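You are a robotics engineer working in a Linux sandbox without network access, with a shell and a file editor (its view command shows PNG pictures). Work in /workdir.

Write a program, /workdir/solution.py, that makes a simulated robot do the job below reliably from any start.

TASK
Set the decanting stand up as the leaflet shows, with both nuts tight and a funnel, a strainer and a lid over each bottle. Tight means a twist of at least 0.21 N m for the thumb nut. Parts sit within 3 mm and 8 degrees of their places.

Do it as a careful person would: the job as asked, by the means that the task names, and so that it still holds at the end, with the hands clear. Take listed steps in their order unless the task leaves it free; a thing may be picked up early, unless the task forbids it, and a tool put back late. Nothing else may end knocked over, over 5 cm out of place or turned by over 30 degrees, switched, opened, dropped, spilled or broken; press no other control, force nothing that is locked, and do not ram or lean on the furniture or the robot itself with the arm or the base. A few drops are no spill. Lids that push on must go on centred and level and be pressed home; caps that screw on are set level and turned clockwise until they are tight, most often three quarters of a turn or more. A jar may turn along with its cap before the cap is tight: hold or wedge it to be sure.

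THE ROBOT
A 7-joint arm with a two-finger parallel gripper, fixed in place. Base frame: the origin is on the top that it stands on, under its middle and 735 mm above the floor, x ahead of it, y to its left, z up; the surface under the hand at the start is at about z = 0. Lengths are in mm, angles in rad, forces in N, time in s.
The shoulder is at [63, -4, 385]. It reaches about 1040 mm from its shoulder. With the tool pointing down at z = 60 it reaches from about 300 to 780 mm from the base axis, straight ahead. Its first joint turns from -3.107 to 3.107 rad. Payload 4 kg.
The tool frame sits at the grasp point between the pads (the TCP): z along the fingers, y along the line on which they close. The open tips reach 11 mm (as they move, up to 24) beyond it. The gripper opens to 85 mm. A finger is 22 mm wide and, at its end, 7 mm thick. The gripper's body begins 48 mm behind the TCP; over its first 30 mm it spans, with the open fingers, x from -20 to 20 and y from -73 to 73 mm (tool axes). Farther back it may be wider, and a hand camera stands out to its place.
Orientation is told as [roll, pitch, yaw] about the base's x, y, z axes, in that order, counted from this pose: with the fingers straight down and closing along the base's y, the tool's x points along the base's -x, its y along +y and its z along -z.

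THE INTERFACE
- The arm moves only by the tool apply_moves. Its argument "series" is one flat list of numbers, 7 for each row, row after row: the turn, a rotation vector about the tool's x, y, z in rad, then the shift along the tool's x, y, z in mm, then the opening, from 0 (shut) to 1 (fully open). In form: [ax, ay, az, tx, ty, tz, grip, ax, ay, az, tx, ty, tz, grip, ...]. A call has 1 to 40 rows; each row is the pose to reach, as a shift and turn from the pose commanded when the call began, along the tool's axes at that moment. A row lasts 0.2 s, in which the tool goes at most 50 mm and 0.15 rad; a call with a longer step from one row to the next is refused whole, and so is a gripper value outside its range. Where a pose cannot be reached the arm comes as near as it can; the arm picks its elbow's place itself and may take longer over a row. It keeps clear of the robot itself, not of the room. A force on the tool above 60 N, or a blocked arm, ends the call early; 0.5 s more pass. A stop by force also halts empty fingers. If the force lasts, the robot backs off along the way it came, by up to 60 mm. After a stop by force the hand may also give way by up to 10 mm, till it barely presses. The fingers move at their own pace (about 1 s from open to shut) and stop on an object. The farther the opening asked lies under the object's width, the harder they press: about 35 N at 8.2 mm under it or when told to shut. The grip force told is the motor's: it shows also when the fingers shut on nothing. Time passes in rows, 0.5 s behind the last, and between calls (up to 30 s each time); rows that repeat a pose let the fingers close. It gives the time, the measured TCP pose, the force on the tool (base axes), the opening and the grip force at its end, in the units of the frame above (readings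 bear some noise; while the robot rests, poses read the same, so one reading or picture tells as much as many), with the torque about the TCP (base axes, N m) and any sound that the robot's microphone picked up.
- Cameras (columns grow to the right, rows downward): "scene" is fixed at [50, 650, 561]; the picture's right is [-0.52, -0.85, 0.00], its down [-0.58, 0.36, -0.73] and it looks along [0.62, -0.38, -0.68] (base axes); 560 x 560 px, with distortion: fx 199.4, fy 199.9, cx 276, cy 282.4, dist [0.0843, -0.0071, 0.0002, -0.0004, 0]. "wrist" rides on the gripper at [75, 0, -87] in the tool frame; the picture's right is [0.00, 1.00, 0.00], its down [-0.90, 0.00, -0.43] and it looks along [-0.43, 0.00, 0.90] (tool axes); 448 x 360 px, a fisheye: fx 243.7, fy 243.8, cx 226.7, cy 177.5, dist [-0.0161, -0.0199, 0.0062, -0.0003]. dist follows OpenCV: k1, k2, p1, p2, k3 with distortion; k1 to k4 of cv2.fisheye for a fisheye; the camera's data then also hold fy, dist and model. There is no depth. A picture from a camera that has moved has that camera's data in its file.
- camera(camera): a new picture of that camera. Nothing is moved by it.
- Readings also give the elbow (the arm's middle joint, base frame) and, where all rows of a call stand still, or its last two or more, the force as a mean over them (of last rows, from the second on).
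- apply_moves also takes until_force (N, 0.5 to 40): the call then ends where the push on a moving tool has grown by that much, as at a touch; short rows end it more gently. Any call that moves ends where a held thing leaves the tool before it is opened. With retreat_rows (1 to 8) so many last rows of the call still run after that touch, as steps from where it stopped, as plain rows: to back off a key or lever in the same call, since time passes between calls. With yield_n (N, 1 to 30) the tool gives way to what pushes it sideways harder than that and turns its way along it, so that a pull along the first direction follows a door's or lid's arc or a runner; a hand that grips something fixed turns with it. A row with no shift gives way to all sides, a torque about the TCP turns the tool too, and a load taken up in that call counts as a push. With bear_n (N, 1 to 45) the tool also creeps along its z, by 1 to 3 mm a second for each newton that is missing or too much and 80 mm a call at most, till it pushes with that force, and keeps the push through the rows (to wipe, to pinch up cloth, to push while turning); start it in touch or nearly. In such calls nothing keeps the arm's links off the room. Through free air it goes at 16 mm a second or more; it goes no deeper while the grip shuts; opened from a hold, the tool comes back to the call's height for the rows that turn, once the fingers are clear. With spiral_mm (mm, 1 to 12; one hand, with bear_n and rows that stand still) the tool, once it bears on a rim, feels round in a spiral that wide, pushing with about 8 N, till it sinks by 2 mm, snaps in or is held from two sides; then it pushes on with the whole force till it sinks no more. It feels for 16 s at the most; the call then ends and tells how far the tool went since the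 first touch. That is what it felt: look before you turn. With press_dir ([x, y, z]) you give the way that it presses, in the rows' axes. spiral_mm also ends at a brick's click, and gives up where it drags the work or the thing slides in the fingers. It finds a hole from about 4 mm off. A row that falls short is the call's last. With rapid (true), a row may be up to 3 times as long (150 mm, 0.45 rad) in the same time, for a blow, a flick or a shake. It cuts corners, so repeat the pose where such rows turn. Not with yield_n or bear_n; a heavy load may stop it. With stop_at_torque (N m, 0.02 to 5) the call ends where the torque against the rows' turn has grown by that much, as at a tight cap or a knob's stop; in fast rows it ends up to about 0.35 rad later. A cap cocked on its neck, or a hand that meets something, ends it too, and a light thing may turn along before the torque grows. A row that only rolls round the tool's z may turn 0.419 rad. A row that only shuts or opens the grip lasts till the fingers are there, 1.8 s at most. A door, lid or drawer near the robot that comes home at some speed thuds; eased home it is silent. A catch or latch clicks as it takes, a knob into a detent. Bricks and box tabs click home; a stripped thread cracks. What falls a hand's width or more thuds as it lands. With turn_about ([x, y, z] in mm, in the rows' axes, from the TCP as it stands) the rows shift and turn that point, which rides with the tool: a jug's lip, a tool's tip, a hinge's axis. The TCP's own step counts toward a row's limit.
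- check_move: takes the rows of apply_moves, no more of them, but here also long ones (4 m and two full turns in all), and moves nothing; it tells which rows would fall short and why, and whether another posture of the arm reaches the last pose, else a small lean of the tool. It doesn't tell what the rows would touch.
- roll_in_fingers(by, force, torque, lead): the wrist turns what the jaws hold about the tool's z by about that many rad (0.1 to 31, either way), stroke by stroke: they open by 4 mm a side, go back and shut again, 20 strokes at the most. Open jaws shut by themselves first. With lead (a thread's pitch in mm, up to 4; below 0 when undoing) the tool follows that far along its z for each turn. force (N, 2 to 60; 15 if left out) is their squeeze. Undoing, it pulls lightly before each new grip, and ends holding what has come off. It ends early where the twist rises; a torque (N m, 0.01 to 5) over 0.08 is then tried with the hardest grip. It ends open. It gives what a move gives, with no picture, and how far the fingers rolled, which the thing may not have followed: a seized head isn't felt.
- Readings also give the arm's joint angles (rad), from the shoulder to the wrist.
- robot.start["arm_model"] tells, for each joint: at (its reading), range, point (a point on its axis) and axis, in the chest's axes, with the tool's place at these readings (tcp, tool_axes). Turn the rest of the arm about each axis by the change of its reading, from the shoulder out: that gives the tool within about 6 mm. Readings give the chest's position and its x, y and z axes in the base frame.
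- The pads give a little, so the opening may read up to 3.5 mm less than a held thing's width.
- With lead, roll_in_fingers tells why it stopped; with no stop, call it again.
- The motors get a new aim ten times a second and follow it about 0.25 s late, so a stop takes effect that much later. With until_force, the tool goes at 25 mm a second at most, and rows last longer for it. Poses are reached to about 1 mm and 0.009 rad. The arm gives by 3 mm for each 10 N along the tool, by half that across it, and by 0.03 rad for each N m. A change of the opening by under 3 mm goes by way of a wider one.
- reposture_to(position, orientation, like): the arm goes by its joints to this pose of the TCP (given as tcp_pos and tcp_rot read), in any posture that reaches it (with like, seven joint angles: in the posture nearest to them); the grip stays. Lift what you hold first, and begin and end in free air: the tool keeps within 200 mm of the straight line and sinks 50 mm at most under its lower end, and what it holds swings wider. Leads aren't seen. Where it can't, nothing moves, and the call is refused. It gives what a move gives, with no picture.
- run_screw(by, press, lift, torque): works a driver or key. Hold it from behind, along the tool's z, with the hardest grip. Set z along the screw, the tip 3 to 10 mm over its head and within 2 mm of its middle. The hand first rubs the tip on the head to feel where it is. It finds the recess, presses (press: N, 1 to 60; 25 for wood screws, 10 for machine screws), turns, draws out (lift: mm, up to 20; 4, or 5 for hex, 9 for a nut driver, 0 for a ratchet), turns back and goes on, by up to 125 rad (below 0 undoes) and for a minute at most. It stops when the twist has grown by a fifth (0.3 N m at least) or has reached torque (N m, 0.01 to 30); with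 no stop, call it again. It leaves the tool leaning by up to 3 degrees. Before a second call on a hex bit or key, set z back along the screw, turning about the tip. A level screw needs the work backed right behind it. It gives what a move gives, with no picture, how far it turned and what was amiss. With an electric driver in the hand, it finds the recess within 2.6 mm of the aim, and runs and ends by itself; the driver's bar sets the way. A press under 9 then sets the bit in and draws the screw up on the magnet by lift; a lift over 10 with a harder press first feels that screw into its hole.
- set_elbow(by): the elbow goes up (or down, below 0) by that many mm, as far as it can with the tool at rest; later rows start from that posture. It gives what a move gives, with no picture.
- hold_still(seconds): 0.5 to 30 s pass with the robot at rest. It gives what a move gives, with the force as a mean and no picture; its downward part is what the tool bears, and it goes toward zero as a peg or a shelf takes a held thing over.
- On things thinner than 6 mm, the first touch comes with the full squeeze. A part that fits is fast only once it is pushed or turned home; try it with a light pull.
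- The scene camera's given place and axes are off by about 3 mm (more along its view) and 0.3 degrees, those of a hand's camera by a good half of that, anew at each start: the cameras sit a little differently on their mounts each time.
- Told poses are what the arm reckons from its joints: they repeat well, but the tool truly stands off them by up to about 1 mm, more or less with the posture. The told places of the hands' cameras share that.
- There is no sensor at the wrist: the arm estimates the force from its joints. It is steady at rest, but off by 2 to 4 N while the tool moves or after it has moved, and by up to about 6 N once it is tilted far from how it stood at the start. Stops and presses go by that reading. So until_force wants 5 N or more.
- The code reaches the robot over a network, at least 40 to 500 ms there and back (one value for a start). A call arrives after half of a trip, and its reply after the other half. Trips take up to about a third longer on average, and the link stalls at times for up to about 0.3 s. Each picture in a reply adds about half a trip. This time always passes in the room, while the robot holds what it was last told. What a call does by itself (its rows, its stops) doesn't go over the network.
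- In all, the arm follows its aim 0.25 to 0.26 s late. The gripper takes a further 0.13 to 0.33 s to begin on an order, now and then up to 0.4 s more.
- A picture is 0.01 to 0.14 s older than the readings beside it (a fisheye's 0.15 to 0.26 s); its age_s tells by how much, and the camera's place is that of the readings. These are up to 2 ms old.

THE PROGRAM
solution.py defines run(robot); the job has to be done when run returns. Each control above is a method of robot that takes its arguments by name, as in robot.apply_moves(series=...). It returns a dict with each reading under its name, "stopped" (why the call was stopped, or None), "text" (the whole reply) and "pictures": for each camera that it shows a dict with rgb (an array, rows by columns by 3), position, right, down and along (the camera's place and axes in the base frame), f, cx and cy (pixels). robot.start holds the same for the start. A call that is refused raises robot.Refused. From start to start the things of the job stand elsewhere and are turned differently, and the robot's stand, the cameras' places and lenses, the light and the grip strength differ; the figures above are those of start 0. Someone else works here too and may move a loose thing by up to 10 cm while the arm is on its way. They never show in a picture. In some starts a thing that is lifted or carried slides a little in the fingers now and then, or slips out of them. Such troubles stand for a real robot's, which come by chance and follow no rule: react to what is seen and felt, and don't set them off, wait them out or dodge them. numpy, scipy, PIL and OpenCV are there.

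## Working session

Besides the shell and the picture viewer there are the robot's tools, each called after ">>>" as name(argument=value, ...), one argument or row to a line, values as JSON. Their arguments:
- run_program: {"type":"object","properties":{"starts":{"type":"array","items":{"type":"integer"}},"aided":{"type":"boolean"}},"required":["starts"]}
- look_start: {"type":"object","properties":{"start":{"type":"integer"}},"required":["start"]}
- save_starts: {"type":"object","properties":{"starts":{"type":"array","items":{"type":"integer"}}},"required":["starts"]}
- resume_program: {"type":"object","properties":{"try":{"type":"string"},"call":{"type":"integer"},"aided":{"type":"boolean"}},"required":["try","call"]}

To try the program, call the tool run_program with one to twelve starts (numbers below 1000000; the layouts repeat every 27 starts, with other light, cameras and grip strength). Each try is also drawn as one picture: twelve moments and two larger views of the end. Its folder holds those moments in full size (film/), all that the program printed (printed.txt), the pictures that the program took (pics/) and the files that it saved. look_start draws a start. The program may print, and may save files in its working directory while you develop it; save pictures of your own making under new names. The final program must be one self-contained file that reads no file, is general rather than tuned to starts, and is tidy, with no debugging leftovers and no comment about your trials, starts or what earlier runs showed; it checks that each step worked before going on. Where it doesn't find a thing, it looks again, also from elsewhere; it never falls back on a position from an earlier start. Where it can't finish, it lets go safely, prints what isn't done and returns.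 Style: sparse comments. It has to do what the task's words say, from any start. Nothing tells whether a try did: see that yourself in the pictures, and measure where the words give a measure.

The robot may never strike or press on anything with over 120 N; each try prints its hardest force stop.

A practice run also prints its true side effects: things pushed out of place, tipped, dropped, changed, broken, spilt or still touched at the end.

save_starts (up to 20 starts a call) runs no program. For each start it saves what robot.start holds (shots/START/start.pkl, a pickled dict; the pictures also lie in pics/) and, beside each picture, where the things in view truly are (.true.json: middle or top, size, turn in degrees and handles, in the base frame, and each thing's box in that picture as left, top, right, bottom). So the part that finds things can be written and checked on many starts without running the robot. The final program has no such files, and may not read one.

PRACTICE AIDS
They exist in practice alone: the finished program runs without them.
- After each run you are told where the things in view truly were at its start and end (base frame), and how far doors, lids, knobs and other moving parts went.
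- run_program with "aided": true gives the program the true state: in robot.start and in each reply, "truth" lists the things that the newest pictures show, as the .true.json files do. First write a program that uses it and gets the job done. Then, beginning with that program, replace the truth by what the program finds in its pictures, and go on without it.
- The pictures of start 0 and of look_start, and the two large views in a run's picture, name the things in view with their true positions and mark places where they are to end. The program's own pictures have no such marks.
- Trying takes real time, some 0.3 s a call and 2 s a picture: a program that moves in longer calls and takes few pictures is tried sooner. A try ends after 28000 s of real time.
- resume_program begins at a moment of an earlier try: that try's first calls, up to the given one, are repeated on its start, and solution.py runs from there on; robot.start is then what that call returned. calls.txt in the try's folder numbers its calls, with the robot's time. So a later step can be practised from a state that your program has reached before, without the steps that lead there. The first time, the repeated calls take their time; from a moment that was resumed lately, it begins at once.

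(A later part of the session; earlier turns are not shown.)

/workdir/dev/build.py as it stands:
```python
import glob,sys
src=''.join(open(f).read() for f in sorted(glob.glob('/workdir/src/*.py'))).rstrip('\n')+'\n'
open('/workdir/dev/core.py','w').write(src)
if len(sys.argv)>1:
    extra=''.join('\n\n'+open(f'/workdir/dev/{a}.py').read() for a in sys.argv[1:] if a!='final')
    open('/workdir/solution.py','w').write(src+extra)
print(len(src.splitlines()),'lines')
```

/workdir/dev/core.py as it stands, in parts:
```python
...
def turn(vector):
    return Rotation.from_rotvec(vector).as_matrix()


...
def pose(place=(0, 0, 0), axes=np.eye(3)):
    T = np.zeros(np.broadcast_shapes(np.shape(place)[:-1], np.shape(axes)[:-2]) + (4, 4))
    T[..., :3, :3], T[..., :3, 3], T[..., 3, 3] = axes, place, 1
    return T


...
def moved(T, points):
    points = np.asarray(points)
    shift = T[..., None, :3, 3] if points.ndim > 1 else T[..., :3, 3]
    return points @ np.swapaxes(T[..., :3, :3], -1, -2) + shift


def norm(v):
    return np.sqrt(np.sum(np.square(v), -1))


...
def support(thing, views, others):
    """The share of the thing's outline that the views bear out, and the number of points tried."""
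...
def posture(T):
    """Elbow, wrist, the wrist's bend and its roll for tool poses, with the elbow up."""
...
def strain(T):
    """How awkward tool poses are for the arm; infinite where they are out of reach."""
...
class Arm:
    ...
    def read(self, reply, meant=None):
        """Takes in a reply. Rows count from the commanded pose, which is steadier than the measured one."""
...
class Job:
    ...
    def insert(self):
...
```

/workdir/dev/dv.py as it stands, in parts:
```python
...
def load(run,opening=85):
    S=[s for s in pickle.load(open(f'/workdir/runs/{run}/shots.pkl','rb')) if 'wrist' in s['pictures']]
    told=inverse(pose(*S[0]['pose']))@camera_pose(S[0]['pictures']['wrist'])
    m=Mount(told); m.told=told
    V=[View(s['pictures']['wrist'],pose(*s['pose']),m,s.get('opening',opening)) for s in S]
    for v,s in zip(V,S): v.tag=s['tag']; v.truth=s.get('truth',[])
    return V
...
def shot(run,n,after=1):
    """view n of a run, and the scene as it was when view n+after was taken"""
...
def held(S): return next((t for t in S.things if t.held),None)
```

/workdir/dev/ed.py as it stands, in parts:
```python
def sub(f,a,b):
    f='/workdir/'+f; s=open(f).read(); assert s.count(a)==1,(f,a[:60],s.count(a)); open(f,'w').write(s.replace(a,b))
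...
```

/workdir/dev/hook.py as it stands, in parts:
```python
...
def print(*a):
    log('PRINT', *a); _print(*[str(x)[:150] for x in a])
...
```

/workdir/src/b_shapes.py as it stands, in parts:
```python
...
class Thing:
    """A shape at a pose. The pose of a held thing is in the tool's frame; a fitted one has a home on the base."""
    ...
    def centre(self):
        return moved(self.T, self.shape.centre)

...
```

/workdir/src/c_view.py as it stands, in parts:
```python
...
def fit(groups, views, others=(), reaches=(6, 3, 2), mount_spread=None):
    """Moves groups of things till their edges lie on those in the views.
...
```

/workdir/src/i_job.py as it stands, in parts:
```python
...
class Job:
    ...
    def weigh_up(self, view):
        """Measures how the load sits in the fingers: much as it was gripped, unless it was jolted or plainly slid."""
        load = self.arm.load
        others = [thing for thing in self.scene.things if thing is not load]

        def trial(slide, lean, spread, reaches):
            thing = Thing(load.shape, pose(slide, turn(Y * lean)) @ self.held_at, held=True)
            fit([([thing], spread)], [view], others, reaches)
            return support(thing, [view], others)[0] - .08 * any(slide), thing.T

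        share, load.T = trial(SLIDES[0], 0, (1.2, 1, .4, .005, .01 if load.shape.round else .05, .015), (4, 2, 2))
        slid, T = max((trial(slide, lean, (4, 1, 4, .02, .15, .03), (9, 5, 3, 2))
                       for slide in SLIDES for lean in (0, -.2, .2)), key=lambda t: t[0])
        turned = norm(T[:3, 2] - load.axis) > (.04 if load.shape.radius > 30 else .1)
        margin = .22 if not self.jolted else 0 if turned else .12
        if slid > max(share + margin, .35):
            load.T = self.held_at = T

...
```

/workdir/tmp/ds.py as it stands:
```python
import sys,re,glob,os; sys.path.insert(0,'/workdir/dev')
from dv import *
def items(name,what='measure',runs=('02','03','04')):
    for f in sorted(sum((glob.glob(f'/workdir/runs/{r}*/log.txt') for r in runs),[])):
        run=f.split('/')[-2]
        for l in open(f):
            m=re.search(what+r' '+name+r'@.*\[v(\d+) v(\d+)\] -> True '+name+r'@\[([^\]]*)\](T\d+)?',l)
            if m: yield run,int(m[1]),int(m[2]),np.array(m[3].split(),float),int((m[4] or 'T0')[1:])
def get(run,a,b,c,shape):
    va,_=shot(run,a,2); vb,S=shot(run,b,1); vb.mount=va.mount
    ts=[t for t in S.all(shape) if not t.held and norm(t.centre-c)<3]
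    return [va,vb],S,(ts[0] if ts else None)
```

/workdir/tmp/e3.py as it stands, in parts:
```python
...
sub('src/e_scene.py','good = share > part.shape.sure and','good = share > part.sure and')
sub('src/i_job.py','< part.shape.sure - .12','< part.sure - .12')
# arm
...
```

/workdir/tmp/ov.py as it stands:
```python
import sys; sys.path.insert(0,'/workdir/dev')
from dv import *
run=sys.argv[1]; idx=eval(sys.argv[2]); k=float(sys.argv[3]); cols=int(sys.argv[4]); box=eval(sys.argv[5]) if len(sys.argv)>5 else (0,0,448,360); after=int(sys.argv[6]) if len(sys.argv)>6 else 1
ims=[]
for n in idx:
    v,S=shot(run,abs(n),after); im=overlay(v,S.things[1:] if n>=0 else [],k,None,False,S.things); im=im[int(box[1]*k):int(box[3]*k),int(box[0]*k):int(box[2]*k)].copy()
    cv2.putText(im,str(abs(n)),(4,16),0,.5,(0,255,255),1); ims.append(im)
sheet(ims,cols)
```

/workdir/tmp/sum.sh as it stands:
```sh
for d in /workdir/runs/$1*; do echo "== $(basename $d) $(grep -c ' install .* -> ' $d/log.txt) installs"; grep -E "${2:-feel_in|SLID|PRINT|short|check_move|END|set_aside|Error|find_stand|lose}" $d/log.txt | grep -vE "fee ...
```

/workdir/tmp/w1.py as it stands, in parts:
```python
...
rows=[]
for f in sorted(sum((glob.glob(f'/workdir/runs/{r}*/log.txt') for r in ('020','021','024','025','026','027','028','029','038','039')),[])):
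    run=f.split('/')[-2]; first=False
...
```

>>> run_program(
  starts=[152,153,154,155,156,157,158,159,160,161,162],
  aided=true,
)

```text
start 152: the program ran to its end; ended at 1249 s after 508 calls; force stops 0; side effects: none; picture: runs/041_start152/film.png
truly, at the start (base frame, mm): steel stand base middle [431.0, 221.0, 70.0], turned -130.0 degrees; bottle nest middle [108.0, 450.0, 15.0], turned 55.0 degrees; funnel bar middle [185.0, 335.0, 21.0], turned 0.0 degrees; spacer sleeve middle [260.0, 412.0, 59.0], turned 0.0 degrees; open frosted bottle middle [450.0, 387.0, 40.0], turned -166.0 degrees; cup funnel middle [823.0, 437.0, 31.0], turned 178.0 degrees; strainer cup middle [668.0, 267.0, 23.0], turned 74.0 degrees; dust lid middle [659.0, 45.0, 11.0], turned 146.0 degrees; spacer sleeve middle [200.0, 412.0, 59.0], turned 0.0 degrees; open frosted bottle middle [539.0, 332.0, 14.0], turned 45.0 degrees; cup funnel middle [783.0, 208.0, 31.0], turned -111.0 degrees; strainer cup middle [805.0, 335.0, 23.0], turned 101.0 degrees; dust lid middle [588.0, 219.0, 19.0], turned 53.0 degrees; thumb nut middle [28.0, 285.0, 7.0], turned -6.0 degrees; thumb nut middle [314.0, 429.0, 8.0], turned -165.0 degrees; first decanting stand parts board middle [185.0, 330.0, 12.0], turned 0.0 degrees
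truly, at the end (base frame, mm): steel stand base middle [431.0, 221.0, 70.0], turned -130.0 degrees; bottle nest middle [431.0, 221.0, 18.0], turned 50.0 degrees; funnel bar middle [432.0, 221.0, 120.0], turned -130.0 degrees; spacer sleeve middle [378.0, 158.0, 65.0], turned -23.0 degrees; open frosted bottle middle [412.0, 197.0, 54.0], turned -167.0 degrees; cup funnel middle [412.0, 197.0, 115.0], turned -142.0 degrees; strainer cup middle [412.0, 197.0, 141.0], turned 75.0 degrees; dust lid middle [451.0, 245.0, 160.0], turned 165.0 degrees; spacer sleeve middle [483.0, 284.0, 65.0], turned -57.0 degrees; open frosted bottle middle [452.0, 244.0, 54.0], turned 102.0 degrees; cup funnel middle [451.0, 245.0, 115.0], turned -71.0 degrees; strainer cup middle [451.0, 245.0, 141.0], turned 60.0 degrees; dust lid middle [411.0, 197.0, 160.0], turned 72.0 degrees; thumb nut middle [483.0, 284.0, 131.0], turned -111.0 degrees; thumb nut middle [378.0, 158.0, 131.0], turned 110.0 degrees; second decanting stand parts board middle [695.0, 330.0, 25.0], turned 0.0 degrees
Setback: the funnel was not gripped as planned
The stand is set up.

start 153: the program ran to its end; ended at 1196 s after 444 calls; force stops 0; side effects: none; picture: runs/041_start153/film.png
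truly, at the start (base frame, mm): steel stand base middle [337.0, 328.0, 70.0], turned 2.0 degrees; bottle nest middle [159.0, 144.0, 8.0], turned 77.0 degrees; funnel bar middle [64.0, 342.0, 21.0], turned 2.0 degrees; spacer sleeve middle [137.0, 421.0, 59.0], turned 2.0 degrees; open frosted bottle middle [777.0, 348.0, 40.0], turned -168.0 degrees; cup funnel middle [565.0, 254.0, 39.0], turned 104.0 degrees; strainer cup middle [470.0, 170.0, 15.0], turned 44.0 degrees; dust lid middle [354.0, 225.0, 11.0], turned 163.0 degrees; spacer sleeve middle [77.0, 419.0, 59.0], turned 2.0 degrees; open frosted bottle middle [476.0, 384.0, 48.0], turned 111.0 degrees; cup funnel middle [701.0, 233.0, 39.0], turned 74.0 degrees; strainer cup middle [626.0, 123.0, 15.0], turned 18.0 degrees; dust lid middle [793.0, 225.0, 11.0], turned -177.0 degrees; thumb nut middle [11.0, 393.0, 15.0], turned -112.0 degrees; thumb nut middle [80.0, 509.0, 7.0], turned -39.0 degrees
truly, at the end (base frame, mm): steel stand base middle [336.0, 328.0, 70.0], turned 2.0 degrees; bottle nest middle [337.0, 328.0, 18.0], turned -178.0 degrees; funnel bar middle [336.0, 327.0, 120.0], turned 2.0 degrees; spacer sleeve middle [255.0, 325.0, 65.0], turned -56.0 degrees; open frosted bottle middle [367.0, 329.0, 54.0], turned 175.0 degrees; cup funnel middle [306.0, 327.0, 115.0], turned 106.0 degrees; dust lid middle [306.0, 327.0, 160.0], turned -125.0 degrees; spacer sleeve middle [418.0, 330.0, 65.0], turned -6.0 degrees; open frosted bottle middle [306.0, 327.0, 54.0], turned 103.0 degrees; cup funnel middle [368.0, 329.0, 115.0], turned 86.0 degrees; strainer cup middle [367.0, 329.0, 141.0], turned 50.0 degrees; dust lid middle [367.0, 328.0, 160.0], turned -145.0 degrees; thumb nut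 middle [255.0, 325.0, 131.0], turned 161.0 degrees; thumb nut middle [418.0, 331.0, 131.0], turned -137.0 degrees; decanting stand leaflet middle [355.0, 578.0, 133.0], turned 1.0 degrees; first decanting stand parts board middle [64.0, 337.0, 12.0], turned 2.0 degrees
The stand is set up.

start 154: the program ran to its end; ended at 1203 s after 479 calls; force stops 0; side effects: none; picture: runs/041_start154/film.png
truly, at the start (base frame, mm): steel stand base middle [373.0, 334.0, 70.0], turned 2.0 degrees; bottle nest middle [434.0, 202.0, 8.0], turned 13.0 degrees; funnel bar middle [110.0, 286.0, 21.0], turned 3.0 degrees; spacer sleeve middle [181.0, 366.0, 59.0], turned 3.0 degrees; open frosted bottle middle [535.0, 132.0, 40.0], turned 146.0 degrees; cup funnel middle [303.0, 428.0, 31.0], turned 145.0 degrees; strainer cup middle [644.0, 220.0, 23.0], turned -154.0 degrees; dust lid middle [683.0, 376.0, 20.0], turned 90.0 degrees; spacer sleeve middle [121.0, 363.0, 59.0], turned 3.0 degrees; open frosted bottle middle [628.0, 390.0, 22.0], turned 171.0 degrees; cup funnel middle [708.0, 540.0, 31.0], turned 171.0 degrees; strainer cup middle [774.0, 351.0, 20.0], turned -73.0 degrees; dust lid middle [835.0, 250.0, 11.0], turned 18.0 degrees; thumb nut middle [101.0, 563.0, 7.0], turned 143.0 degrees; thumb nut middle [275.0, 226.0, 7.0], turned -102.0 degrees; decanting stand leaflet middle [388.0, 583.0, 133.0], turned 0.0 degrees
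truly, at the end (base frame, mm): steel stand base middle [373.0, 334.0, 70.0], turned 2.0 degrees; bottle nest middle [374.0, 334.0, 18.0], turned 2.0 degrees; funnel bar middle [373.0, 333.0, 120.0], turned 2.0 degrees; spacer sleeve middle [292.0, 331.0, 65.0], turned -55.0 degrees; open frosted bottle middle [343.0, 333.0, 54.0], turned 158.0 degrees; cup funnel middle [343.0, 333.0, 115.0], turned 116.0 degrees; strainer cup middle [343.0, 333.0, 141.0], turned -142.0 degrees; dust lid middle [343.0, 333.0, 160.0], turned 101.0 degrees; spacer sleeve middle [455.0, 337.0, 65.0], turned 5.0 degrees; open frosted bottle middle [405.0, 336.0, 54.0], turned -44.0 degrees; cup funnel middle [405.0, 335.0, 115.0], turned 143.0 degrees; strainer cup middle [405.0, 335.0, 141.0], turned -40.0 degrees; dust lid middle [405.0, 335.0, 160.0], turned 70.0 degrees; thumb nut middle [455.0, 337.0, 131.0], turned 15.0 degrees; thumb nut middle [291.0, 330.0, 131.0], turned -135.0 degrees; decanting stand leaflet middle [388.0, 583.0, 133.0], turned 0.0 degrees
The stand is set up.

start 155: the program ran to its end; ended at 1224 s after 464 calls; force stops 0; side effects: none; picture: runs/041_start155/film.png
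truly, at the start (base frame, mm): steel stand base middle [391.0, 258.0, 70.0], turned 89.0 degrees; bottle nest middle [180.0, 252.0, 16.0], turned 0.0 degrees; funnel bar middle [135.0, 335.0, 21.0], turned 0.0 degrees; spacer sleeve middle [210.0, 412.0, 59.0], turned 0.0 degrees; open frosted bottle middle [484.0, 318.0, 40.0], turned -165.0 degrees; cup funnel middle [298.0, 249.0, 31.0], turned 101.0 degrees; strainer cup middle [867.0, 330.0, 15.0], turned -119.0 degrees; dust lid middle [332.0, 414.0, 11.0], turned 159.0 degrees; spacer sleeve middle [150.0, 412.0, 59.0], turned 0.0 degrees; open frosted bottle middle [647.0, 434.0, 48.0], turned -5.0 degrees; cup funnel middle [487.0, 182.0, 31.0], turned -6.0 degrees; strainer cup middle [690.0, 194.0, 19.0], turned 55.0 degrees; dust lid middle [450.0, 414.0, 11.0], turned 59.0 degrees; thumb nut middle [92.0, 495.0, 7.0], turned 126.0 degrees; thumb nut middle [-42.0, 390.0, 7.0], turned -68.0 degrees; first decanting stand parts board middle [135.0, 330.0, 12.0], turned 0.0 degrees
truly, at the end (base frame, mm): steel stand base middle [391.0, 258.0, 70.0], turned 89.0 degrees; bottle nest middle [391.0, 259.0, 18.0], turned -91.0 degrees; funnel bar middle [391.0, 258.0, 120.0], turned -91.0 degrees; spacer sleeve middle [389.0, 177.0, 65.0], turned 1.0 degrees; open frosted bottle middle [391.0, 228.0, 54.0], turned -146.0 degrees; cup funnel middle [390.0, 227.0, 115.0], turned 130.0 degrees; dust lid middle [391.0, 289.0, 160.0], turned 98.0 degrees; cup funnel middle [392.0, 289.0, 115.0], turned 33.0 degrees; strainer cup middle [389.0, 227.0, 141.0], turned 132.0 degrees; dust lid middle [389.0, 227.0, 160.0], turned 97.0 degrees; thumb nut middle [389.0, 176.0, 131.0], turned 24.0 degrees; thumb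 nut middle [393.0, 340.0, 131.0], turned 131.0 degrees; decanting stand leaflet middle [377.0, 565.0, 133.0], turned 0.0 degrees; first decanting stand parts board middle [135.0, 330.0, 12.0], turned 0.0 degrees
The stand is set up.

start 156: the program ran to its end; ended at 1250 s after 497 calls; force stops 0; side effects: none; picture: runs/041_start156/film.png
truly, at the start (base frame, mm): steel stand base middle [332.0, 249.0, 70.0], turned 83.0 degrees; bottle nest middle [217.0, 213.0, 8.0], turned 102.0 degrees; funnel bar middle [35.0, 335.0, 21.0], turned 0.0 degrees; spacer sleeve middle [110.0, 412.0, 59.0], turned 0.0 degrees; open frosted bottle middle [476.0, 260.0, 48.0], turned 81.0 degrees; cup funnel middle [488.0, 161.0, 31.0], turned -8.0 degrees; strainer cup middle [556.0, 215.0, 21.0], turned -128.0 degrees; dust lid middle [215.0, 314.0, 11.0], turned -176.0 degrees; spacer sleeve middle [50.0, 412.0, 59.0], turned 0.0 degrees; open frosted bottle middle [690.0, 179.0, 40.0], turned -52.0 degrees; cup funnel middle [646.0, 414.0, 39.0], turned 127.0 degrees; strainer cup middle [566.0, 366.0, 23.0], turned -170.0 degrees; dust lid middle [549.0, 466.0, 15.0], turned 98.0 degrees; thumb nut middle [-45.0, 507.0, 7.0], turned -151.0 degrees; thumb nut middle [-134.0, 348.0, 7.0], turned -2.0 degrees; second decanting stand parts board middle [534.0, 338.0, 25.0], turned 0.0 degrees
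truly, at the end (base frame, mm): steel stand base middle [331.0, 249.0, 70.0], turned 83.0 degrees; bottle nest middle [331.0, 249.0, 18.0], turned 82.0 degrees; funnel bar middle [331.0, 248.0, 120.0], turned -97.0 degrees; open frosted bottle middle [336.0, 280.0, 54.0], turned 89.0 degrees; cup funnel middle [328.0, 218.0, 115.0], turned 34.0 degrees; strainer cup middle [327.0, 218.0, 141.0], turned -30.0 degrees; dust lid middle [327.0, 218.0, 160.0], turned -174.0 degrees; spacer sleeve middle [342.0, 330.0, 65.0], turned -77.0 degrees; open frosted bottle middle [327.0, 218.0, 54.0], turned -5.0 degrees; cup funnel middle [336.0, 279.0, 115.0], turned 132.0 degrees; strainer cup middle [336.0, 279.0, 141.0], turned -98.0 degrees; dust lid middle [336.0, 279.0, 160.0], turned 55.0 degrees; thumb nut middle [321.0, 167.0, 131.0], turned 157.0 degrees; thumb nut middle [342.0, 330.0, 131.0], turned -98.0 degrees; second decanting stand parts board middle [534.0, 338.0, 25.0], turned 0.0 degrees; decanting stand leaflet middle [275.0, 577.0, 133.0], turned 2.0 degrees
Setback: the bottle slipped out of the fingers
Setback: the strainer was not gripped as planned
The stand is set up.

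start 157: the program ran to its end; ended at 1388 s after 465 calls; force stops 0; side effects: none; picture: runs/041_start157/film.png
truly, at the start (base frame, mm): steel stand base middle [336.0, 313.0, 70.0], turned 52.0 degrees; bottle nest middle [130.0, 252.0, 16.0], turned 0.0 degrees; funnel bar middle [85.0, 335.0, 21.0], turned 0.0 degrees; spacer sleeve middle [160.0, 412.0, 59.0], turned 0.0 degrees; open frosted bottle middle [502.0, 391.0, 48.0], turned 32.0 degrees; cup funnel middle [650.0, 106.0, 31.0], turned -179.0 degrees; strainer cup middle [587.0, 432.0, 23.0], turned -29.0 degrees; dust lid middle [768.0, 222.0, 11.0], turned 124.0 degrees; spacer sleeve middle [100.0, 412.0, 59.0], turned 0.0 degrees; open frosted bottle middle [615.0, 251.0, 48.0], turned -84.0 degrees; cup funnel middle [486.0, 103.0, 31.0], turned -153.0 degrees; strainer cup middle [724.0, 461.0, 15.0], turned 7.0 degrees; dust lid middle [326.0, 130.0, 11.0], turned 80.0 degrees; thumb nut middle [-106.0, 393.0, 7.0], turned 33.0 degrees; thumb nut middle [-21.0, 436.0, 15.0], turned -107.0 degrees; decanting stand leaflet middle [317.0, 583.0, 133.0], turned -1.0 degrees
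truly, at the end (base frame, mm): steel stand base middle [336.0, 313.0, 70.0], turned 53.0 degrees; bottle nest middle [336.0, 313.0, 18.0], turned -127.0 degrees; funnel bar middle [336.0, 313.0, 120.0], turned -128.0 degrees; spacer sleeve middle [286.0, 248.0, 65.0], turned -27.0 degrees; open frosted bottle middle [317.0, 288.0, 54.0], turned 45.0 degrees; cup funnel middle [355.0, 338.0, 115.0], turned -147.0 degrees; strainer cup middle [316.0, 288.0, 141.0], turned -21.0 degrees; dust lid middle [353.0, 338.0, 160.0], turned 156.0 degrees; spacer sleeve middle [385.0, 377.0, 65.0], turned -37.0 degrees; open frosted bottle middle [355.0, 338.0, 54.0], turned -60.0 degrees; cup funnel middle [317.0, 288.0, 115.0], turned -110.0 degrees; dust lid middle [316.0, 289.0, 160.0], turned 102.0 degrees; thumb nut middle [385.0, 378.0, 131.0], turned -28.0 degrees; thumb nut middle [286.0, 248.0, 131.0], turned -162.0 degrees; decanting stand leaflet middle [317.0, 583.0, 133.0], turned -1.0 degrees; first decanting stand parts board middle [85.0, 330.0, 12.0], turned 0.0 degrees
The stand is set up.

start 158: the program ran to its end; ended at 1231 s after 467 calls; force stops 0; side effects: none; picture: runs/041_start158/film.png
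truly, at the start (base frame, mm): steel stand base middle [340.0, 280.0, 70.0], turned 0.0 degrees; bottle nest middle [325.0, 64.0, 8.0], turned 148.0 degrees; funnel bar middle [85.0, 285.0, 21.0], turned 0.0 degrees; spacer sleeve middle [160.0, 362.0, 59.0], turned 0.0 degrees; open frosted bottle middle [779.0, 232.0, 40.0], turned -177.0 degrees; cup funnel middle [510.0, 328.0, 39.0], turned 145.0 degrees; strainer cup middle [726.0, 196.0, 20.0], turned -5.0 degrees; dust lid middle [501.0, 121.0, 11.0], turned -30.0 degrees; spacer sleeve middle [100.0, 362.0, 59.0], turned 0.0 degrees; open frosted bottle middle [582.0, 335.0, 48.0], turned 43.0 degrees; cup funnel middle [361.0, 371.0, 31.0], turned 131.0 degrees; strainer cup middle [369.0, 182.0, 15.0], turned 79.0 degrees; dust lid middle [686.0, 79.0, 11.0], turned -88.0 degrees; thumb nut middle [55.0, 495.0, 7.0], turned 67.0 degrees; thumb nut middle [162.0, 230.0, 15.0], turned 22.0 degrees
truly, at the end (base frame, mm): steel stand base middle [340.0, 280.0, 70.0], turned 0.0 degrees; bottle nest middle [340.0, 281.0, 18.0], turned -180.0 degrees; funnel bar middle [340.0, 281.0, 120.0], turned 0.0 degrees; spacer sleeve middle [258.0, 281.0, 65.0], turned -58.0 degrees; open frosted bottle middle [372.0, 281.0, 54.0], turned 145.0 degrees; cup funnel middle [371.0, 280.0, 115.0], turned 136.0 degrees; dust lid middle [309.0, 280.0, 160.0], turned -20.0 degrees; spacer sleeve middle [422.0, 281.0, 65.0], turned 0.0 degrees; open frosted bottle middle [310.0, 281.0, 54.0], turned 13.0 degrees; cup funnel middle [309.0, 281.0, 115.0], turned 102.0 degrees; strainer cup middle [309.0, 281.0, 141.0], turned 159.0 degrees; dust lid middle [371.0, 280.0, 160.0], turned -39.0 degrees; thumb nut middle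 [422.0, 280.0, 131.0], turned 23.0 degrees; thumb nut middle [258.0, 280.0, 131.0], turned -59.0 degrees; decanting stand leaflet middle [389.0, 527.0, 133.0], turned 3.0 degrees; first decanting stand parts board middle [85.0, 280.0, 12.0], turned 0.0 degrees
The stand is set up.

start 159: the program ran to its end; ended at 1287 s after 534 calls; force stops 1, the hardest at 68 N; side effects: none; picture: runs/041_start159/film.png
truly, at the start (base frame, mm): steel stand base middle [289.0, 206.0, 70.0], turned 127.0 degrees; bottle nest middle [99.0, 260.0, 16.0], turned 4.0 degrees; funnel bar middle [49.0, 340.0, 21.0], turned 4.0 degrees; spacer sleeve middle [118.0, 422.0, 59.0], turned 4.0 degrees; open frosted bottle middle [708.0, 367.0, 14.0], turned -85.0 degrees; cup funnel middle [329.0, 419.0, 31.0], turned 76.0 degrees; strainer cup middle [343.0, 353.0, 15.0], turned -93.0 degrees; dust lid middle [737.0, 396.0, 11.0], turned -94.0 degrees; spacer sleeve middle [59.0, 417.0, 59.0], turned 4.0 degrees; open frosted bottle middle [510.0, 432.0, 48.0], turned 153.0 degrees; cup funnel middle [596.0, 488.0, 31.0], turned 118.0 degrees; strainer cup middle [447.0, 145.0, 15.0], turned 56.0 degrees; dust lid middle [602.0, 155.0, 11.0], turned 135.0 degrees; thumb nut middle [-84.0, 428.0, 12.0], turned -80.0 degrees; thumb nut middle [-156.0, 356.0, 7.0], turned 124.0 degrees; decanting stand leaflet middle [244.0, 579.0, 133.0], turned 0.0 degrees
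truly, at the end (base frame, mm): steel stand base middle [289.0, 206.0, 70.0], turned 127.0 degrees; bottle nest middle [290.0, 206.0, 18.0], turned -53.0 degrees; funnel bar middle [290.0, 206.0, 120.0], turned -54.0 degrees; spacer sleeve middle [241.0, 272.0, 65.0], turned -70.0 degrees; cup funnel middle [308.0, 182.0, 115.0], turned 112.0 degrees; strainer cup middle [271.0, 231.0, 141.0], turned -156.0 degrees; dust lid middle [271.0, 232.0, 160.0], turned -118.0 degrees; cup funnel middle [271.0, 231.0, 115.0], turned 55.0 degrees; strainer cup middle [308.0, 181.0, 141.0], turned 103.0 degrees; dust lid middle [308.0, 181.0, 160.0], turned -154.0 degrees; thumb nut middle [338.0, 140.0, 131.0], turned 34.0 degrees; thumb nut middle [240.0, 272.0, 131.0], turned 37.0 degrees; first decanting stand parts board middle [49.0, 335.0, 12.0], turned 4.0 degrees; second decanting stand parts board middle [545.0, 330.0, 25.0], turned 0.0 degrees
Setback: the hand could not get there (fell short)
Setback: the lid slipped out of the fingers
The stand is set up.

start 160: the program ran to its end; ended at 1176 s after 467 calls; force stops 0; side effects: none; picture: runs/041_start160/film.png
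truly, at the start (base frame, mm): steel stand base middle [284.0, 311.0, 70.0], turned 0.0 degrees; bottle nest middle [80.0, 252.0, 16.0], turned 0.0 degrees; funnel bar middle [35.0, 335.0, 21.0], turned 0.0 degrees; spacer sleeve middle [110.0, 412.0, 59.0], turned 0.0 degrees; open frosted bottle middle [401.0, 144.0, 40.0], turned -115.0 degrees; cup funnel middle [547.0, 476.0, 31.0], turned 134.0 degrees; strainer cup middle [671.0, 113.0, 15.0], turned 72.0 degrees; dust lid middle [707.0, 452.0, 11.0], turned -68.0 degrees; spacer sleeve middle [50.0, 412.0, 59.0], turned 0.0 degrees; open frosted bottle middle [649.0, 556.0, 40.0], turned 44.0 degrees; cup funnel middle [504.0, 341.0, 39.0], turned 103.0 degrees; strainer cup middle [432.0, 397.0, 23.0], turned 153.0 degrees; dust lid middle [289.0, 183.0, 11.0], turned 70.0 degrees; thumb nut middle [-146.0, 279.0, 7.0], turned -141.0 degrees; thumb nut middle [-60.0, 512.0, 7.0], turned -96.0 degrees; decanting stand leaflet middle [280.0, 569.0, 133.0], turned -1.0 degrees
truly, at the end (base frame, mm): steel stand base middle [284.0, 311.0, 70.0], turned 0.0 degrees; bottle nest middle [284.0, 310.0, 18.0], turned -1.0 degrees; funnel bar middle [284.0, 310.0, 120.0], turned 0.0 degrees; spacer sleeve middle [203.0, 311.0, 65.0], turned -60.0 degrees; open frosted bottle middle [254.0, 311.0, 54.0], turned -104.0 degrees; cup funnel middle [315.0, 310.0, 115.0], turned 168.0 degrees; strainer cup middle [315.0, 311.0, 141.0], turned 102.0 degrees; dust lid middle [315.0, 310.0, 160.0], turned -37.0 degrees; spacer sleeve middle [366.0, 310.0, 65.0], turned 0.0 degrees; open frosted bottle middle [315.0, 310.0, 54.0], turned 35.0 degrees; cup funnel middle [253.0, 311.0, 115.0], turned 93.0 degrees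; strainer cup middle [253.0, 310.0, 141.0], turned 133.0 degrees; dust lid middle [253.0, 310.0, 160.0], turned 60.0 degrees; thumb nut middle [366.0, 310.0, 131.0], turned -52.0 degrees; thumb nut middle [202.0, 311.0, 131.0], turned 144.0 degrees; decanting stand leaflet middle [280.0, 569.0, 133.0], turned -1.0 degrees
Setback: the strainer slipped out of the fingers
The stand is set up.

start 161: the program ran to its end; ended at 1359 s after 550 calls; force stops 0; side effects: none; picture: runs/041_start161/film.png
truly, at the start (base frame, mm): steel stand base middle [423.0, 111.0, 70.0], turned -134.0 degrees; bottle nest middle [230.0, 152.0, 16.0], turned 0.0 degrees; funnel bar middle [185.0, 235.0, 21.0], turned 0.0 degrees; spacer sleeve middle [260.0, 312.0, 59.0], turned 0.0 degrees; open frosted bottle middle [448.0, 248.0, 40.0], turned 61.0 degrees; cup funnel middle [821.0, 308.0, 31.0], turned -31.0 degrees; strainer cup middle [654.0, 62.0, 15.0], turned 172.0 degrees; dust lid middle [569.0, 118.0, 17.0], turned -89.0 degrees; spacer sleeve middle [200.0, 312.0, 59.0], turned 0.0 degrees; open frosted bottle middle [491.0, 342.0, 40.0], turned 43.0 degrees; cup funnel middle [808.0, 90.0, 31.0], turned -55.0 degrees; strainer cup middle [894.0, 228.0, 15.0], turned 47.0 degrees; dust lid middle [528.0, 272.0, 11.0], turned -126.0 degrees; thumb nut middle [65.0, 349.0, 11.0], turned -157.0 degrees; thumb nut middle [128.0, 387.0, 7.0], turned 88.0 degrees; decanting stand leaflet middle [477.0, 478.0, 133.0], turned 1.0 degrees
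truly, at the end (base frame, mm): steel stand base middle [423.0, 111.0, 70.0], turned -134.0 degrees; bottle nest middle [423.0, 111.0, 18.0], turned -134.0 degrees; funnel bar middle [423.0, 111.0, 120.0], turned 46.0 degrees; spacer sleeve middle [366.0, 53.0, 65.0], turned -30.0 degrees; open frosted bottle middle [445.0, 133.0, 54.0], turned 16.0 degrees; cup funnel middle [444.0, 134.0, 115.0], turned -5.0 degrees; strainer cup middle [401.0, 89.0, 141.0], turned -172.0 degrees; dust lid middle [445.0, 134.0, 160.0], turned -103.0 degrees; spacer sleeve middle [480.0, 170.0, 65.0], turned -74.0 degrees; open frosted bottle middle [402.0, 89.0, 54.0], turned 29.0 degrees; cup funnel middle [401.0, 89.0, 115.0], turned -39.0 degrees; strainer cup middle [445.0, 134.0, 141.0], turned 26.0 degrees; dust lid middle [401.0, 89.0, 160.0], turned -120.0 degrees; thumb nut middle [480.0, 170.0, 131.0], turned -152.0 degrees; thumb nut middle [366.0, 52.0, 131.0], turned 43.0 degrees; first decanting stand parts board middle [185.0, 230.0, 12.0], turned 0.0 degrees
Setback: the nut slipped out of the fingers
Setback: the nut was not gripped as planned
Setback: the nut slipped out of the fingers
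Setback: the funnel is not where it was
The stand is set up.

start 162: the program ran to its end; ended at 1178 s after 458 calls; force stops 0; side effects: none; picture: runs/041_start162/film.png
truly, at the start (base frame, mm): steel stand base middle [422.0, 105.0, 70.0], turned -44.0 degrees; bottle nest middle [199.0, 157.0, 16.0], turned -45.0 degrees; funnel bar middle [226.0, 247.0, 21.0], turned -45.0 degrees; spacer sleeve middle [334.0, 249.0, 59.0], turned -45.0 degrees; open frosted bottle middle [555.0, -343.0, 40.0], turned 8.0 degrees; cup funnel middle [468.0, -158.0, 39.0], turned -101.0 degrees; strainer cup middle [705.0, -124.0, 23.0], turned -31.0 degrees; dust lid middle [314.0, -95.0, 11.0], turned 133.0 degrees; spacer sleeve middle [291.0, 291.0, 59.0], turned -45.0 degrees; open frosted bottle middle [352.0, 12.0, 40.0], turned -140.0 degrees; cup funnel middle [557.0, -194.0, 39.0], turned 24.0 degrees; strainer cup middle [483.0, -352.0, 15.0], turned -41.0 degrees; dust lid middle [359.0, -177.0, 11.0], turned 56.0 degrees; thumb nut middle [95.0, 281.0, 15.0], turned -132.0 degrees; thumb nut middle [263.0, 416.0, 7.0], turned -69.0 degrees; second decanting stand parts board middle [583.0, -117.0, 25.0], turned -45.0 degrees
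truly, at the end (base frame, mm): steel stand base middle [422.0, 105.0, 70.0], turned -44.0 degrees; bottle nest middle [422.0, 105.0, 18.0], turned -44.0 degrees; funnel bar middle [422.0, 105.0, 120.0], turned -44.0 degrees; spacer sleeve middle [363.0, 161.0, 65.0], turned -109.0 degrees; cup funnel middle [400.0, 127.0, 115.0], turned -96.0 degrees; strainer cup middle [400.0, 126.0, 141.0], turned -20.0 degrees; dust lid middle [399.0, 126.0, 160.0], turned 149.0 degrees; open frosted bottle middle [400.0, 126.0, 54.0], turned -154.0 degrees; cup funnel middle [445.0, 83.0, 115.0], turned 31.0 degrees; strainer cup middle [445.0, 83.0, 141.0], turned 5.0 degrees; dust lid middle [445.0, 83.0, 160.0], turned 151.0 degrees; thumb nut middle [480.0, 47.0, 131.0], turned 177.0 degrees; thumb nut middle [363.0, 162.0, 131.0], turned -144.0 degrees; decanting stand leaflet middle [540.0, 269.0, 133.0], turned -47.0 degrees; second decanting stand parts board middle [583.0, -117.0, 25.0], turned -45.0 degrees; first decanting stand parts board middle [223.0, 244.0, 12.0], turned -45.0 degrees
The stand is set up.
```

```bash
cd /workdir && grep -n -B9 -A8 "could not get there" runs/041_start159/log.txt | sed -n 1,34p | cut -c1-260
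```

```text
24-[ 340 c106 t188] take bottle@[707.4 367.9  14. ]T90 [v33 v34] plan8.0 -> None tool [693.7 366.3  58.1]t12 o27.6 lean101 q[0.632, 1.253, 0.19, 0.841, -0.099, 0.864, -0.452]
25-[ 343 c107 t188] weigh_up v36 -> None [-29.3  -0.3  14.5]t79 0.57 [ 0.3 -0.3  0.4]
26-[ 359 c110 t196] weigh_up v37 -> None [-29.4  -0.3  14.5]t79 0.49 [ 0.2 -0.3  0.4]
27-[ 373 c115 t205] set_aside  -> None 
28-[ 383 c119 t210] measure bottle@[420.  40.  14.]T90 [v38 v39] -> True bottle@[419.7  40.6  14. ]T91 0.43
29-[ 401 c127 t224] take bottle@[419.7  40.6  14. ]T91 [v38 v39] plan2.7 -> None tool [430.   40.6  50.7]t44 o28.4 lean45 q[0.209, 1.239, 0.211, 1.264, -0.175, 1.431, 0.133]
30-[ 404 c128 t224] weigh_up v41 -> None [-28.5   0.   43.7]t46 0.54 [-1.3  0.  -0.7]
31-[ 418 c131 t229] set_elbow None [526.7, 104.1, 84.3] F [1.9, -1.2, 10.4]
32-[ 434 c138 t241] travel short [515.2 109.6  80.9]t46 [515.  111.2  86.3]t46 6 [-0.557, 1.065, -0.424, 2.077, 1.489, -0.436, -0.014]
33:[ 434 c138 t241] set_aside  SETBACK the hand could not get there (fell short)
34:[ 434 c138 t241] install bottle SETBACK the hand could not get there (fell short)
35:[ 434 c138 t241] PRINT Setback: the hand could not get there (fell short)
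36-[ 436 c139 t241] weigh_up v42 -> None [-28.1   0.2  44.4]t45 0.15 [-0.9  0.2 -0. ]
37-[ 458 c143 t250] set_elbow the force on the tool passed its limit at 68 N (the readings are from  [514.2, 128.2, 87.4] F [2.7, 0.1, 10.1]
38-[ 466 c146 t256] set_elbow None [511.8, 127.6, 87.2] F [3.9, 0.5, 24.3]
39-[ 477 c151 t263] travel short [510.8 126.8  81.3]t45 [512.2 126.1  87.2]t46 6 [0.869, 0.993, 0.159, 2.087, -1.468, -0.661, 0.08]
40:[ 477 c151 t263] set_aside  SETBACK the hand could not get there (fell short)
41-[ 477 c151 t263] lose bottle@[ 0.1  0.2 16. ] [512.2 126.1  87.2] -> None 
42-[ 483 c154 t269] recover  -> None 
43-[ 488 c156 t272] set_elbow None [464.3, 206.5, 208.5] F [-0.2, -0.5, -2.6]
44-[ 500 c159 t276] reposture_to None [433.7, 191.4, 384.8] F [0.7, 0.3, -1.2]
45-[ 515 c165 t294] measure bottle@[511.  126.9  40.2] [v45 v46] -> True bottle@[511.3 126.9  40.2] 0.53
46-[ 531 c173 t305] take bottle@[511.3 126.9  40.2] [v45 v46] plan0.8 -> None tool [513.5 128.   84.5]t11 o28.1 lean11 q[0.319, 0.93, 0.063, 1.55, -0.047, 0.859, 0.11]
47-[ 542 c176 t309] weigh_up v48 -> None [ 8.8 -0.1 58.8]t11 0.57 [-0.5 -0.1  0.2]
48-[ 542 c176 t309] track_stand [v48] -> 0.74 [289.  205.8  -0.3] -53.6
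```

```bash
cd /workdir && sed -n 129,147p runs/041_start159/calls.txt | cut -c1-330; ls runs/041_start159/film; python3 - <<'E'
import sys; sys.path.insert(0,'/workdir/tmp')
from ds import *
for n in (41,42):
    v,S=shot('041_start159',n,0); print(v.tool, posture(v.tool), strain(v.tool))
for t in S.things: print(t.shape.name,t.centre.round(),end='; ')
E
python3 tmp/ov.py 041_start159 '[41,42]' 1.2 2 '(0,0,448,360)' 0
```

```text
129 224.7 s check_move
130 228.7 s apply_moves
131 233.8 s set_elbow
132 235.0 s apply_moves
133 235.9 s apply_moves
134 237.9 s apply_moves
135 240.2 s apply_moves
136 241.2 s apply_moves
137 241.2 s camera
138 242.0 s check_move
139 248.8 s apply_moves
140 249.7 s apply_moves
141 253.9 s set_elbow
142 255.1 s apply_moves
143 256.1 s apply_moves
144 258.1 s set_elbow
145 260.0 s apply_moves
146 262.3 s apply_moves
147 263.3 s apply_moves
00_0s.png
01_34s.png
02_90s.png
03_132s.png
04_178s.png
05_249s.png
06_320s.png
07_447s.png
08_625s.png
09_965s.png
10_1133s.png
11_1287s.png
[[  0.71   0.1   -0.69 430.  ]
 [  0.07  -1.    -0.07  40.6 ]
 [ -0.7    0.    -0.72  50.7 ]
 [  0.     0.     0.     1.  ]] (array([455.42,  41.38, 523.45]), array([644.47,  61.16, 272.89]), np.float64(1.4189791033926111), np.float64(-0.00539026873550589)) 0.46200322833300445
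[[  0.3    0.9    0.31 515.  ]
 [  0.62  -0.43   0.65 111.2 ]
 [  0.72  -0.    -0.69  86.3 ]
 [  0.     0.     0.     1.  ]] (array([402.34, -86.87, 614.13]), array([419.89, -91.32, 300.15]), np.float64(0.7986427263244967), np.float64(0.012559438609031569)) 0.5088330103341862
robot [  9.   0. 334.]; leaflet [368. 507.  42.]; board [545. 330.  25.]; board [ 48. 335.  11.]; bar [ 49. 339.  21.]; nut [-84. 429.  13.]; lid [600. 155.  11.]; nut [-156.  355.    7.]; lid [737. 396.  11.]; sleeve [ 59. 418.  59.]; sleeve [117. 422.  59.]; strainer [343. 353.  15.]; funnel [596. 489.  31.]; strainer [447. 145.  15.]; funnel [329. 420.  31.]; base [289. 206.  69.]; nest [289. 207.  18.]; bottle [308. 182.  54.]; bottle [ 0. -0. 16.]; 
```

View /workdir/tmp/a.png

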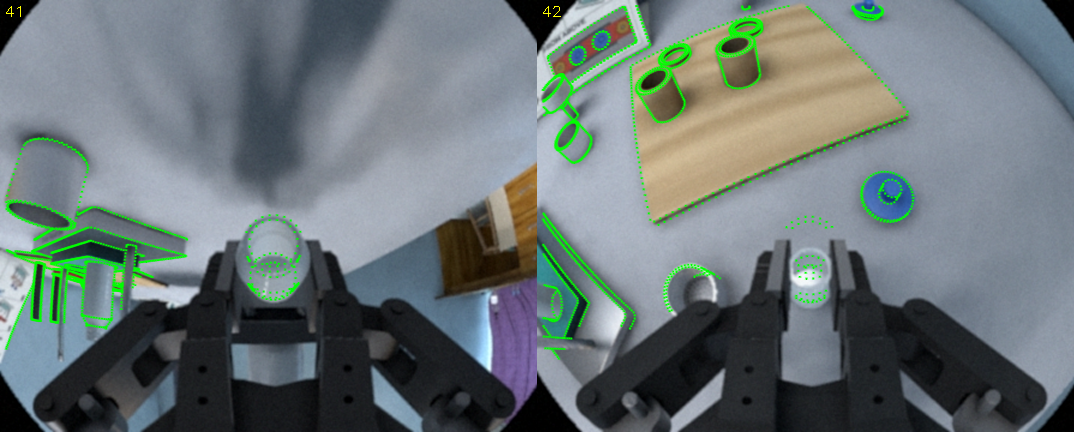

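```bash
cd /workdir && export OPENBLAS_NUM_THREADS=1 && cat > tmp/w8.py <<'E'
import sys; sys.path.insert(0,'/workdir/tmp')
from ds import *
v,S=shot('041_start159',42,0); L=held(S); others=[t for t in S.things if t is not L]
tr=[t for t in v.truth if 'bottle' in t['name'] and 'nest' not in t['name']]; print(tr, moved(v.tool,L.centre))
down=-v.tool[2,:3]*[1,0,1]; out=[]
for slide in (0,9,18,27,36,45):
    for lean in (0,-.2,.2):
        th=Thing(L.shape,pose(slide*down,turn(Y*lean))@L.T,held=True)
        fit([([th],(4,1,4,.02,.15,.03))],[v],others,(9,5,3,2))
        out.append((support(th,[v],others),slide,lean,th))
out.sort(key=lambda o:-o[0][0])
for s,sl,le,th in out[:5]: print('   ',np.round(s,2),sl,le,moved(v.tool,th.centre),round(np.degrees(norm(th.axis-L.axis)),1))
E
python3 tmp/w8.py; grep -E "slipped|not gripped|lose|set_aside|travel short|take nut" runs/041_start161/log.txt | cut -c1-170; sh tmp/sum.sh 041 'feel_in|SLID|Error|find_stand' 130 | grep -v "^=="
```

```text
[{'name': 'open frosted bottle', 'centre': [519.0, 120.0, 40.0], 'size': [28.0, 28.0, 80.0], 'yaw': -42.0, 'tilt': 0, 'foot_top_z': [0.0, 80.0]}, {'name': 'open frosted bottle', 'centre': [308.0, 182.0, 54.0], 'size': [28.0, 28.0, 80.0], 'yaw': -150.0, 'tilt': 0, 'foot_top_z': [14.0, 94.0]}] [519.78 121.71  75.47]
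    [ 0.54 60.41] 27 0 [518.51 118.83  47.51] 0.2
    [ 0.54 63.56] 18 0 [518.35 118.42  50.54] 0.5
    [ 0.51 57.86] 36 0.2 [520.11 123.17  41.82] 16.0
    [ 0.47 57.91] 36 0 [519.07 119.95  40.52] 0.8
    [ 0.46 57.79] 36 -0.2 [519.1  120.05  39.75] 0.9
[ 691 c210 t376] take nut@[128.2 387.    7.1] [v57 v58] plan1.0 -> None tool [127.8 387.5  51.4]t0 o29.6 lean0 q[1.335, 0.846, -0.084, 2.044, 0.25, 0.26, -0.232]
[1605 c255 t654] take nut@[ 65.2 349.   12. ]T46 [v66 v67] plan4.2 -> None tool [ 64.8 356.3  57.5]t17 o28.8 lean34 q[1.861, 0.955, 0.51, 1.881, -0.632, 0.796, -1.717]
[1611 c257 t657] travel short [477.6 159.5 193.4]t34 [179.2 357.4 167.9]t15 373 [1.517, 0.693, 0.62, 1.92, -0.668, 0.969, -1.553]
[1611 c257 t657] install nut SETBACK the nut slipped out of the fingers
[1611 c257 t657] PRINT Setback: the nut slipped out of the fingers
[1611 c257 t657] lose nut@[ 1.5  0.  22.3] [179.2 357.4 167.9] -> None 
[1691 c277 t707] lose nut@[ 31.9 462.5  16.5]T173 -> None 
[1691 c277 t707] take nut@[ 31.7 462.2  16.3]T173 [v71 v72] plan14.9 SETBACK the nut was not gripped as planned
[1691 c277 t707] install nut SETBACK the nut was not gripped as planned
[1691 c277 t707] PRINT Setback: the nut was not gripped as planned
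[1716 c288 t725] lose nut@[101.3 353.4  21.8]T94 -> None 
[1783 c300 t762] take nut@[ 29.9 464.7  14.7]T90 [v78 v79] plan12.0 -> None tool [ 32.3 466.1  55.5]t5 o27.6 lean90 q[1.525, 0.89, -0.08, 1.834, -0.033, 0.38, -0.463]
[1799 c303 t768] travel short [540.   -2.6  62. ]t0 [256.7 296.6 176.3]t3 456 [1.091, 0.478, 0.197, 2.154, -0.281, 0.513, -0.653]
[1799 c303 t768] set_aside  SETBACK the nut slipped out of the fingers
[1799 c303 t768] install nut SETBACK the nut slipped out of the fingers
[1799 c303 t768] PRINT Setback: the nut slipped out of the fingers
[1799 c303 t768] lose nut@[-2.7 -0.  17.1] [256.7 296.6 176.3] -> None 
[1845 c321 t795] take nut@[ 35.1 242.5   6.8] [v84 v85] plan4.4 -> None tool [ 34.9 249.2  55. ]t0 o30.0 lean0 q[1.662, 0.813, -0.007, 2.501, -0.044, -0.169, -0.056]
[2421 c369 t1070] lose funnel@[808.   90.   30.9] -> None 
[2665 c469 t1236] set_aside  -> None 
c134 feelt45 12 3 -> True bottle 12.1 12.1 12.2 12.2 0.3 err [-1.4 -0.3 1. ]
c95 feelt0 12 3 -> True bottle 10.2 0.3 err [ 0.9 0.1 -0.3]
c89 feelt0 12 3 -> True bottle 9.3 9.2 0.4 err [ 0.8 -0.4 -0.4]
c203 weigh_up v55 -> None [ -1.2 -0.8 110.5]t1 0.81 SLID
c142 feelt0 125 3 -> True sleeve 109.0 8.9 8.9 8.8 -0.1 err [-0.7 -0.1 0.1]
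c87 feelt11 12 3 -> True bottle 10.6 0.7 err [-0.2 0.1 -0.7]
c119 feelt0 12 3 -> True bottle 9.3 9.2 9.0 0.2 err [ 0.6 0.7 -0.2]
c346 feelt0 40 3 -> True funnel 3.1 3.3 4.2 4.7 3.1 -2.8 err [-0.9 0.3 2.8]
```

```bash
cd /workdir && export OPENBLAS_NUM_THREADS=1 && python3 - <<'E'
import sys; sys.path.insert(0,'dev')
from ed import *
sub('src/i_job.py',"""        slid, T = max((trial(slide, lean, (4, 1, 4, .02, .15, .03), (9, 5, 3, 2))
                       for slide in SLIDES for lean in (0, -.2, .2)), key=lambda t: t[0])
""","""        sagging = np.outer((14, 24, 34), view.tool[2, :3] * [-1, 0, -1])
        slid, T = max((trial(slide, lean, (4, 1, 4, .02, .15, .03), (9, 5, 3, 2))
                       for slide in (*SLIDES, *sagging) for lean in (0, -.2, .2)), key=lambda t: t[0])
""")
sub('tmp/w1.py',"'038','039')","'038','039','040','041')")
E
python3 dev/build.py hook; python3 tmp/w1.py | head -1; cat > tmp/w9.py <<'E'
import sys,types; sys.path.insert(0,'/workdir/tmp')
from ds import *
rows=[r for r in pickle.load(open('/workdir/tmp/wu.pkl','rb')) if r['first'] or (r['run'],r['n'])==('041_start159',42)]
for r in rows[int(sys.argv[1])::2]:
    v,S=shot(r['run'],r['n'],0); L=held(S); J=Job.__new__(Job); J.scene=S; J.arm=types.SimpleNamespace(load=L); J.held_at=L.T; J.jolted=False; c=L.centre
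    J.weigh_up(v)
    if J.held_at is L.T: print(r['run'],r['n'],r['name'],L.centre-c,'' if r['true'] is None else f"err {norm(c-r['true']):.1f}>{norm(L.centre-r['true']):.1f}",flush=True)
E
(python3 tmp/w9.py 0 & python3 tmp/w9.py 1; wait) 2>&1 | grep -v WARN
```

```text
1961 lines
1920 1172
024_start82 61 NUT [ 0.79 -0.22 -2.3 ] err 1.1>1.3
025_start117 77 BOTTLE [-0.61  0.09 27.57] err 26.9>1.3
029_start126 58 BOTTLE [-10.38  -0.26 -12.22] err 15.7>2.3
039_start134 42 SLEEVE [ 0.22  0.12 12.31] 
040_start149 59 BAR [-0.03  0.08  6.6 ] err 6.2>1.1
041_start159 42 BOTTLE [-21.59   0.15  16.02] err 35.5>8.9
041_start159 55 SLEEVE [-1.36 -0.37 13.71] err 11.9>2.2
```

```bash
cd /workdir && python3 dev/build.py final && cp solution.py tmp/final_042.py && cmp solution.py dev/core.py && grep -n "#" solution.py | cut -c1-150 && grep -nE "open\(|pickle|truth|print\(" solution.py | cut -c1-140; python3 -c "import ast;ast.parse(open('/workdir/solution.py').read())"
```

```text
1961 lines
16:# ---------------------------------------------------------------- poses
88:# ---------------------------------------------------------------- shapes
285:        self.sure = .42 if shape.round or shape is BASE else .55  # share of its outline that proves it is there
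317:# ---------------------------------------------------------------- pictures
513:# ---------------------------------------------------------------- finding things
751:# ---------------------------------------------------------------- what is where
958:# ---------------------------------------------------------------- room for the arm
1091:# ---------------------------------------------------------------- the arm
1229:# ---------------------------------------------------------------- grips and places
1234:# For round parts: bands (lower end, upper end, width, cost) with holds (height on the axis, depth behind the tips).
1248:# The tilt at which a part lies halfway to upright, and others from which it sinks to that when it is let go.
1462:# ---------------------------------------------------------------- the job
1470:    # Looking
1580:    # Taking and setting down
1751:    # Fitting
1922:                print('Setback:', reason)
1958:        print(f'Stopped, as {setback}.')
1961:    print(f'Not done: {", ".join(left)}.' if left else 'The stand is set up.')
```

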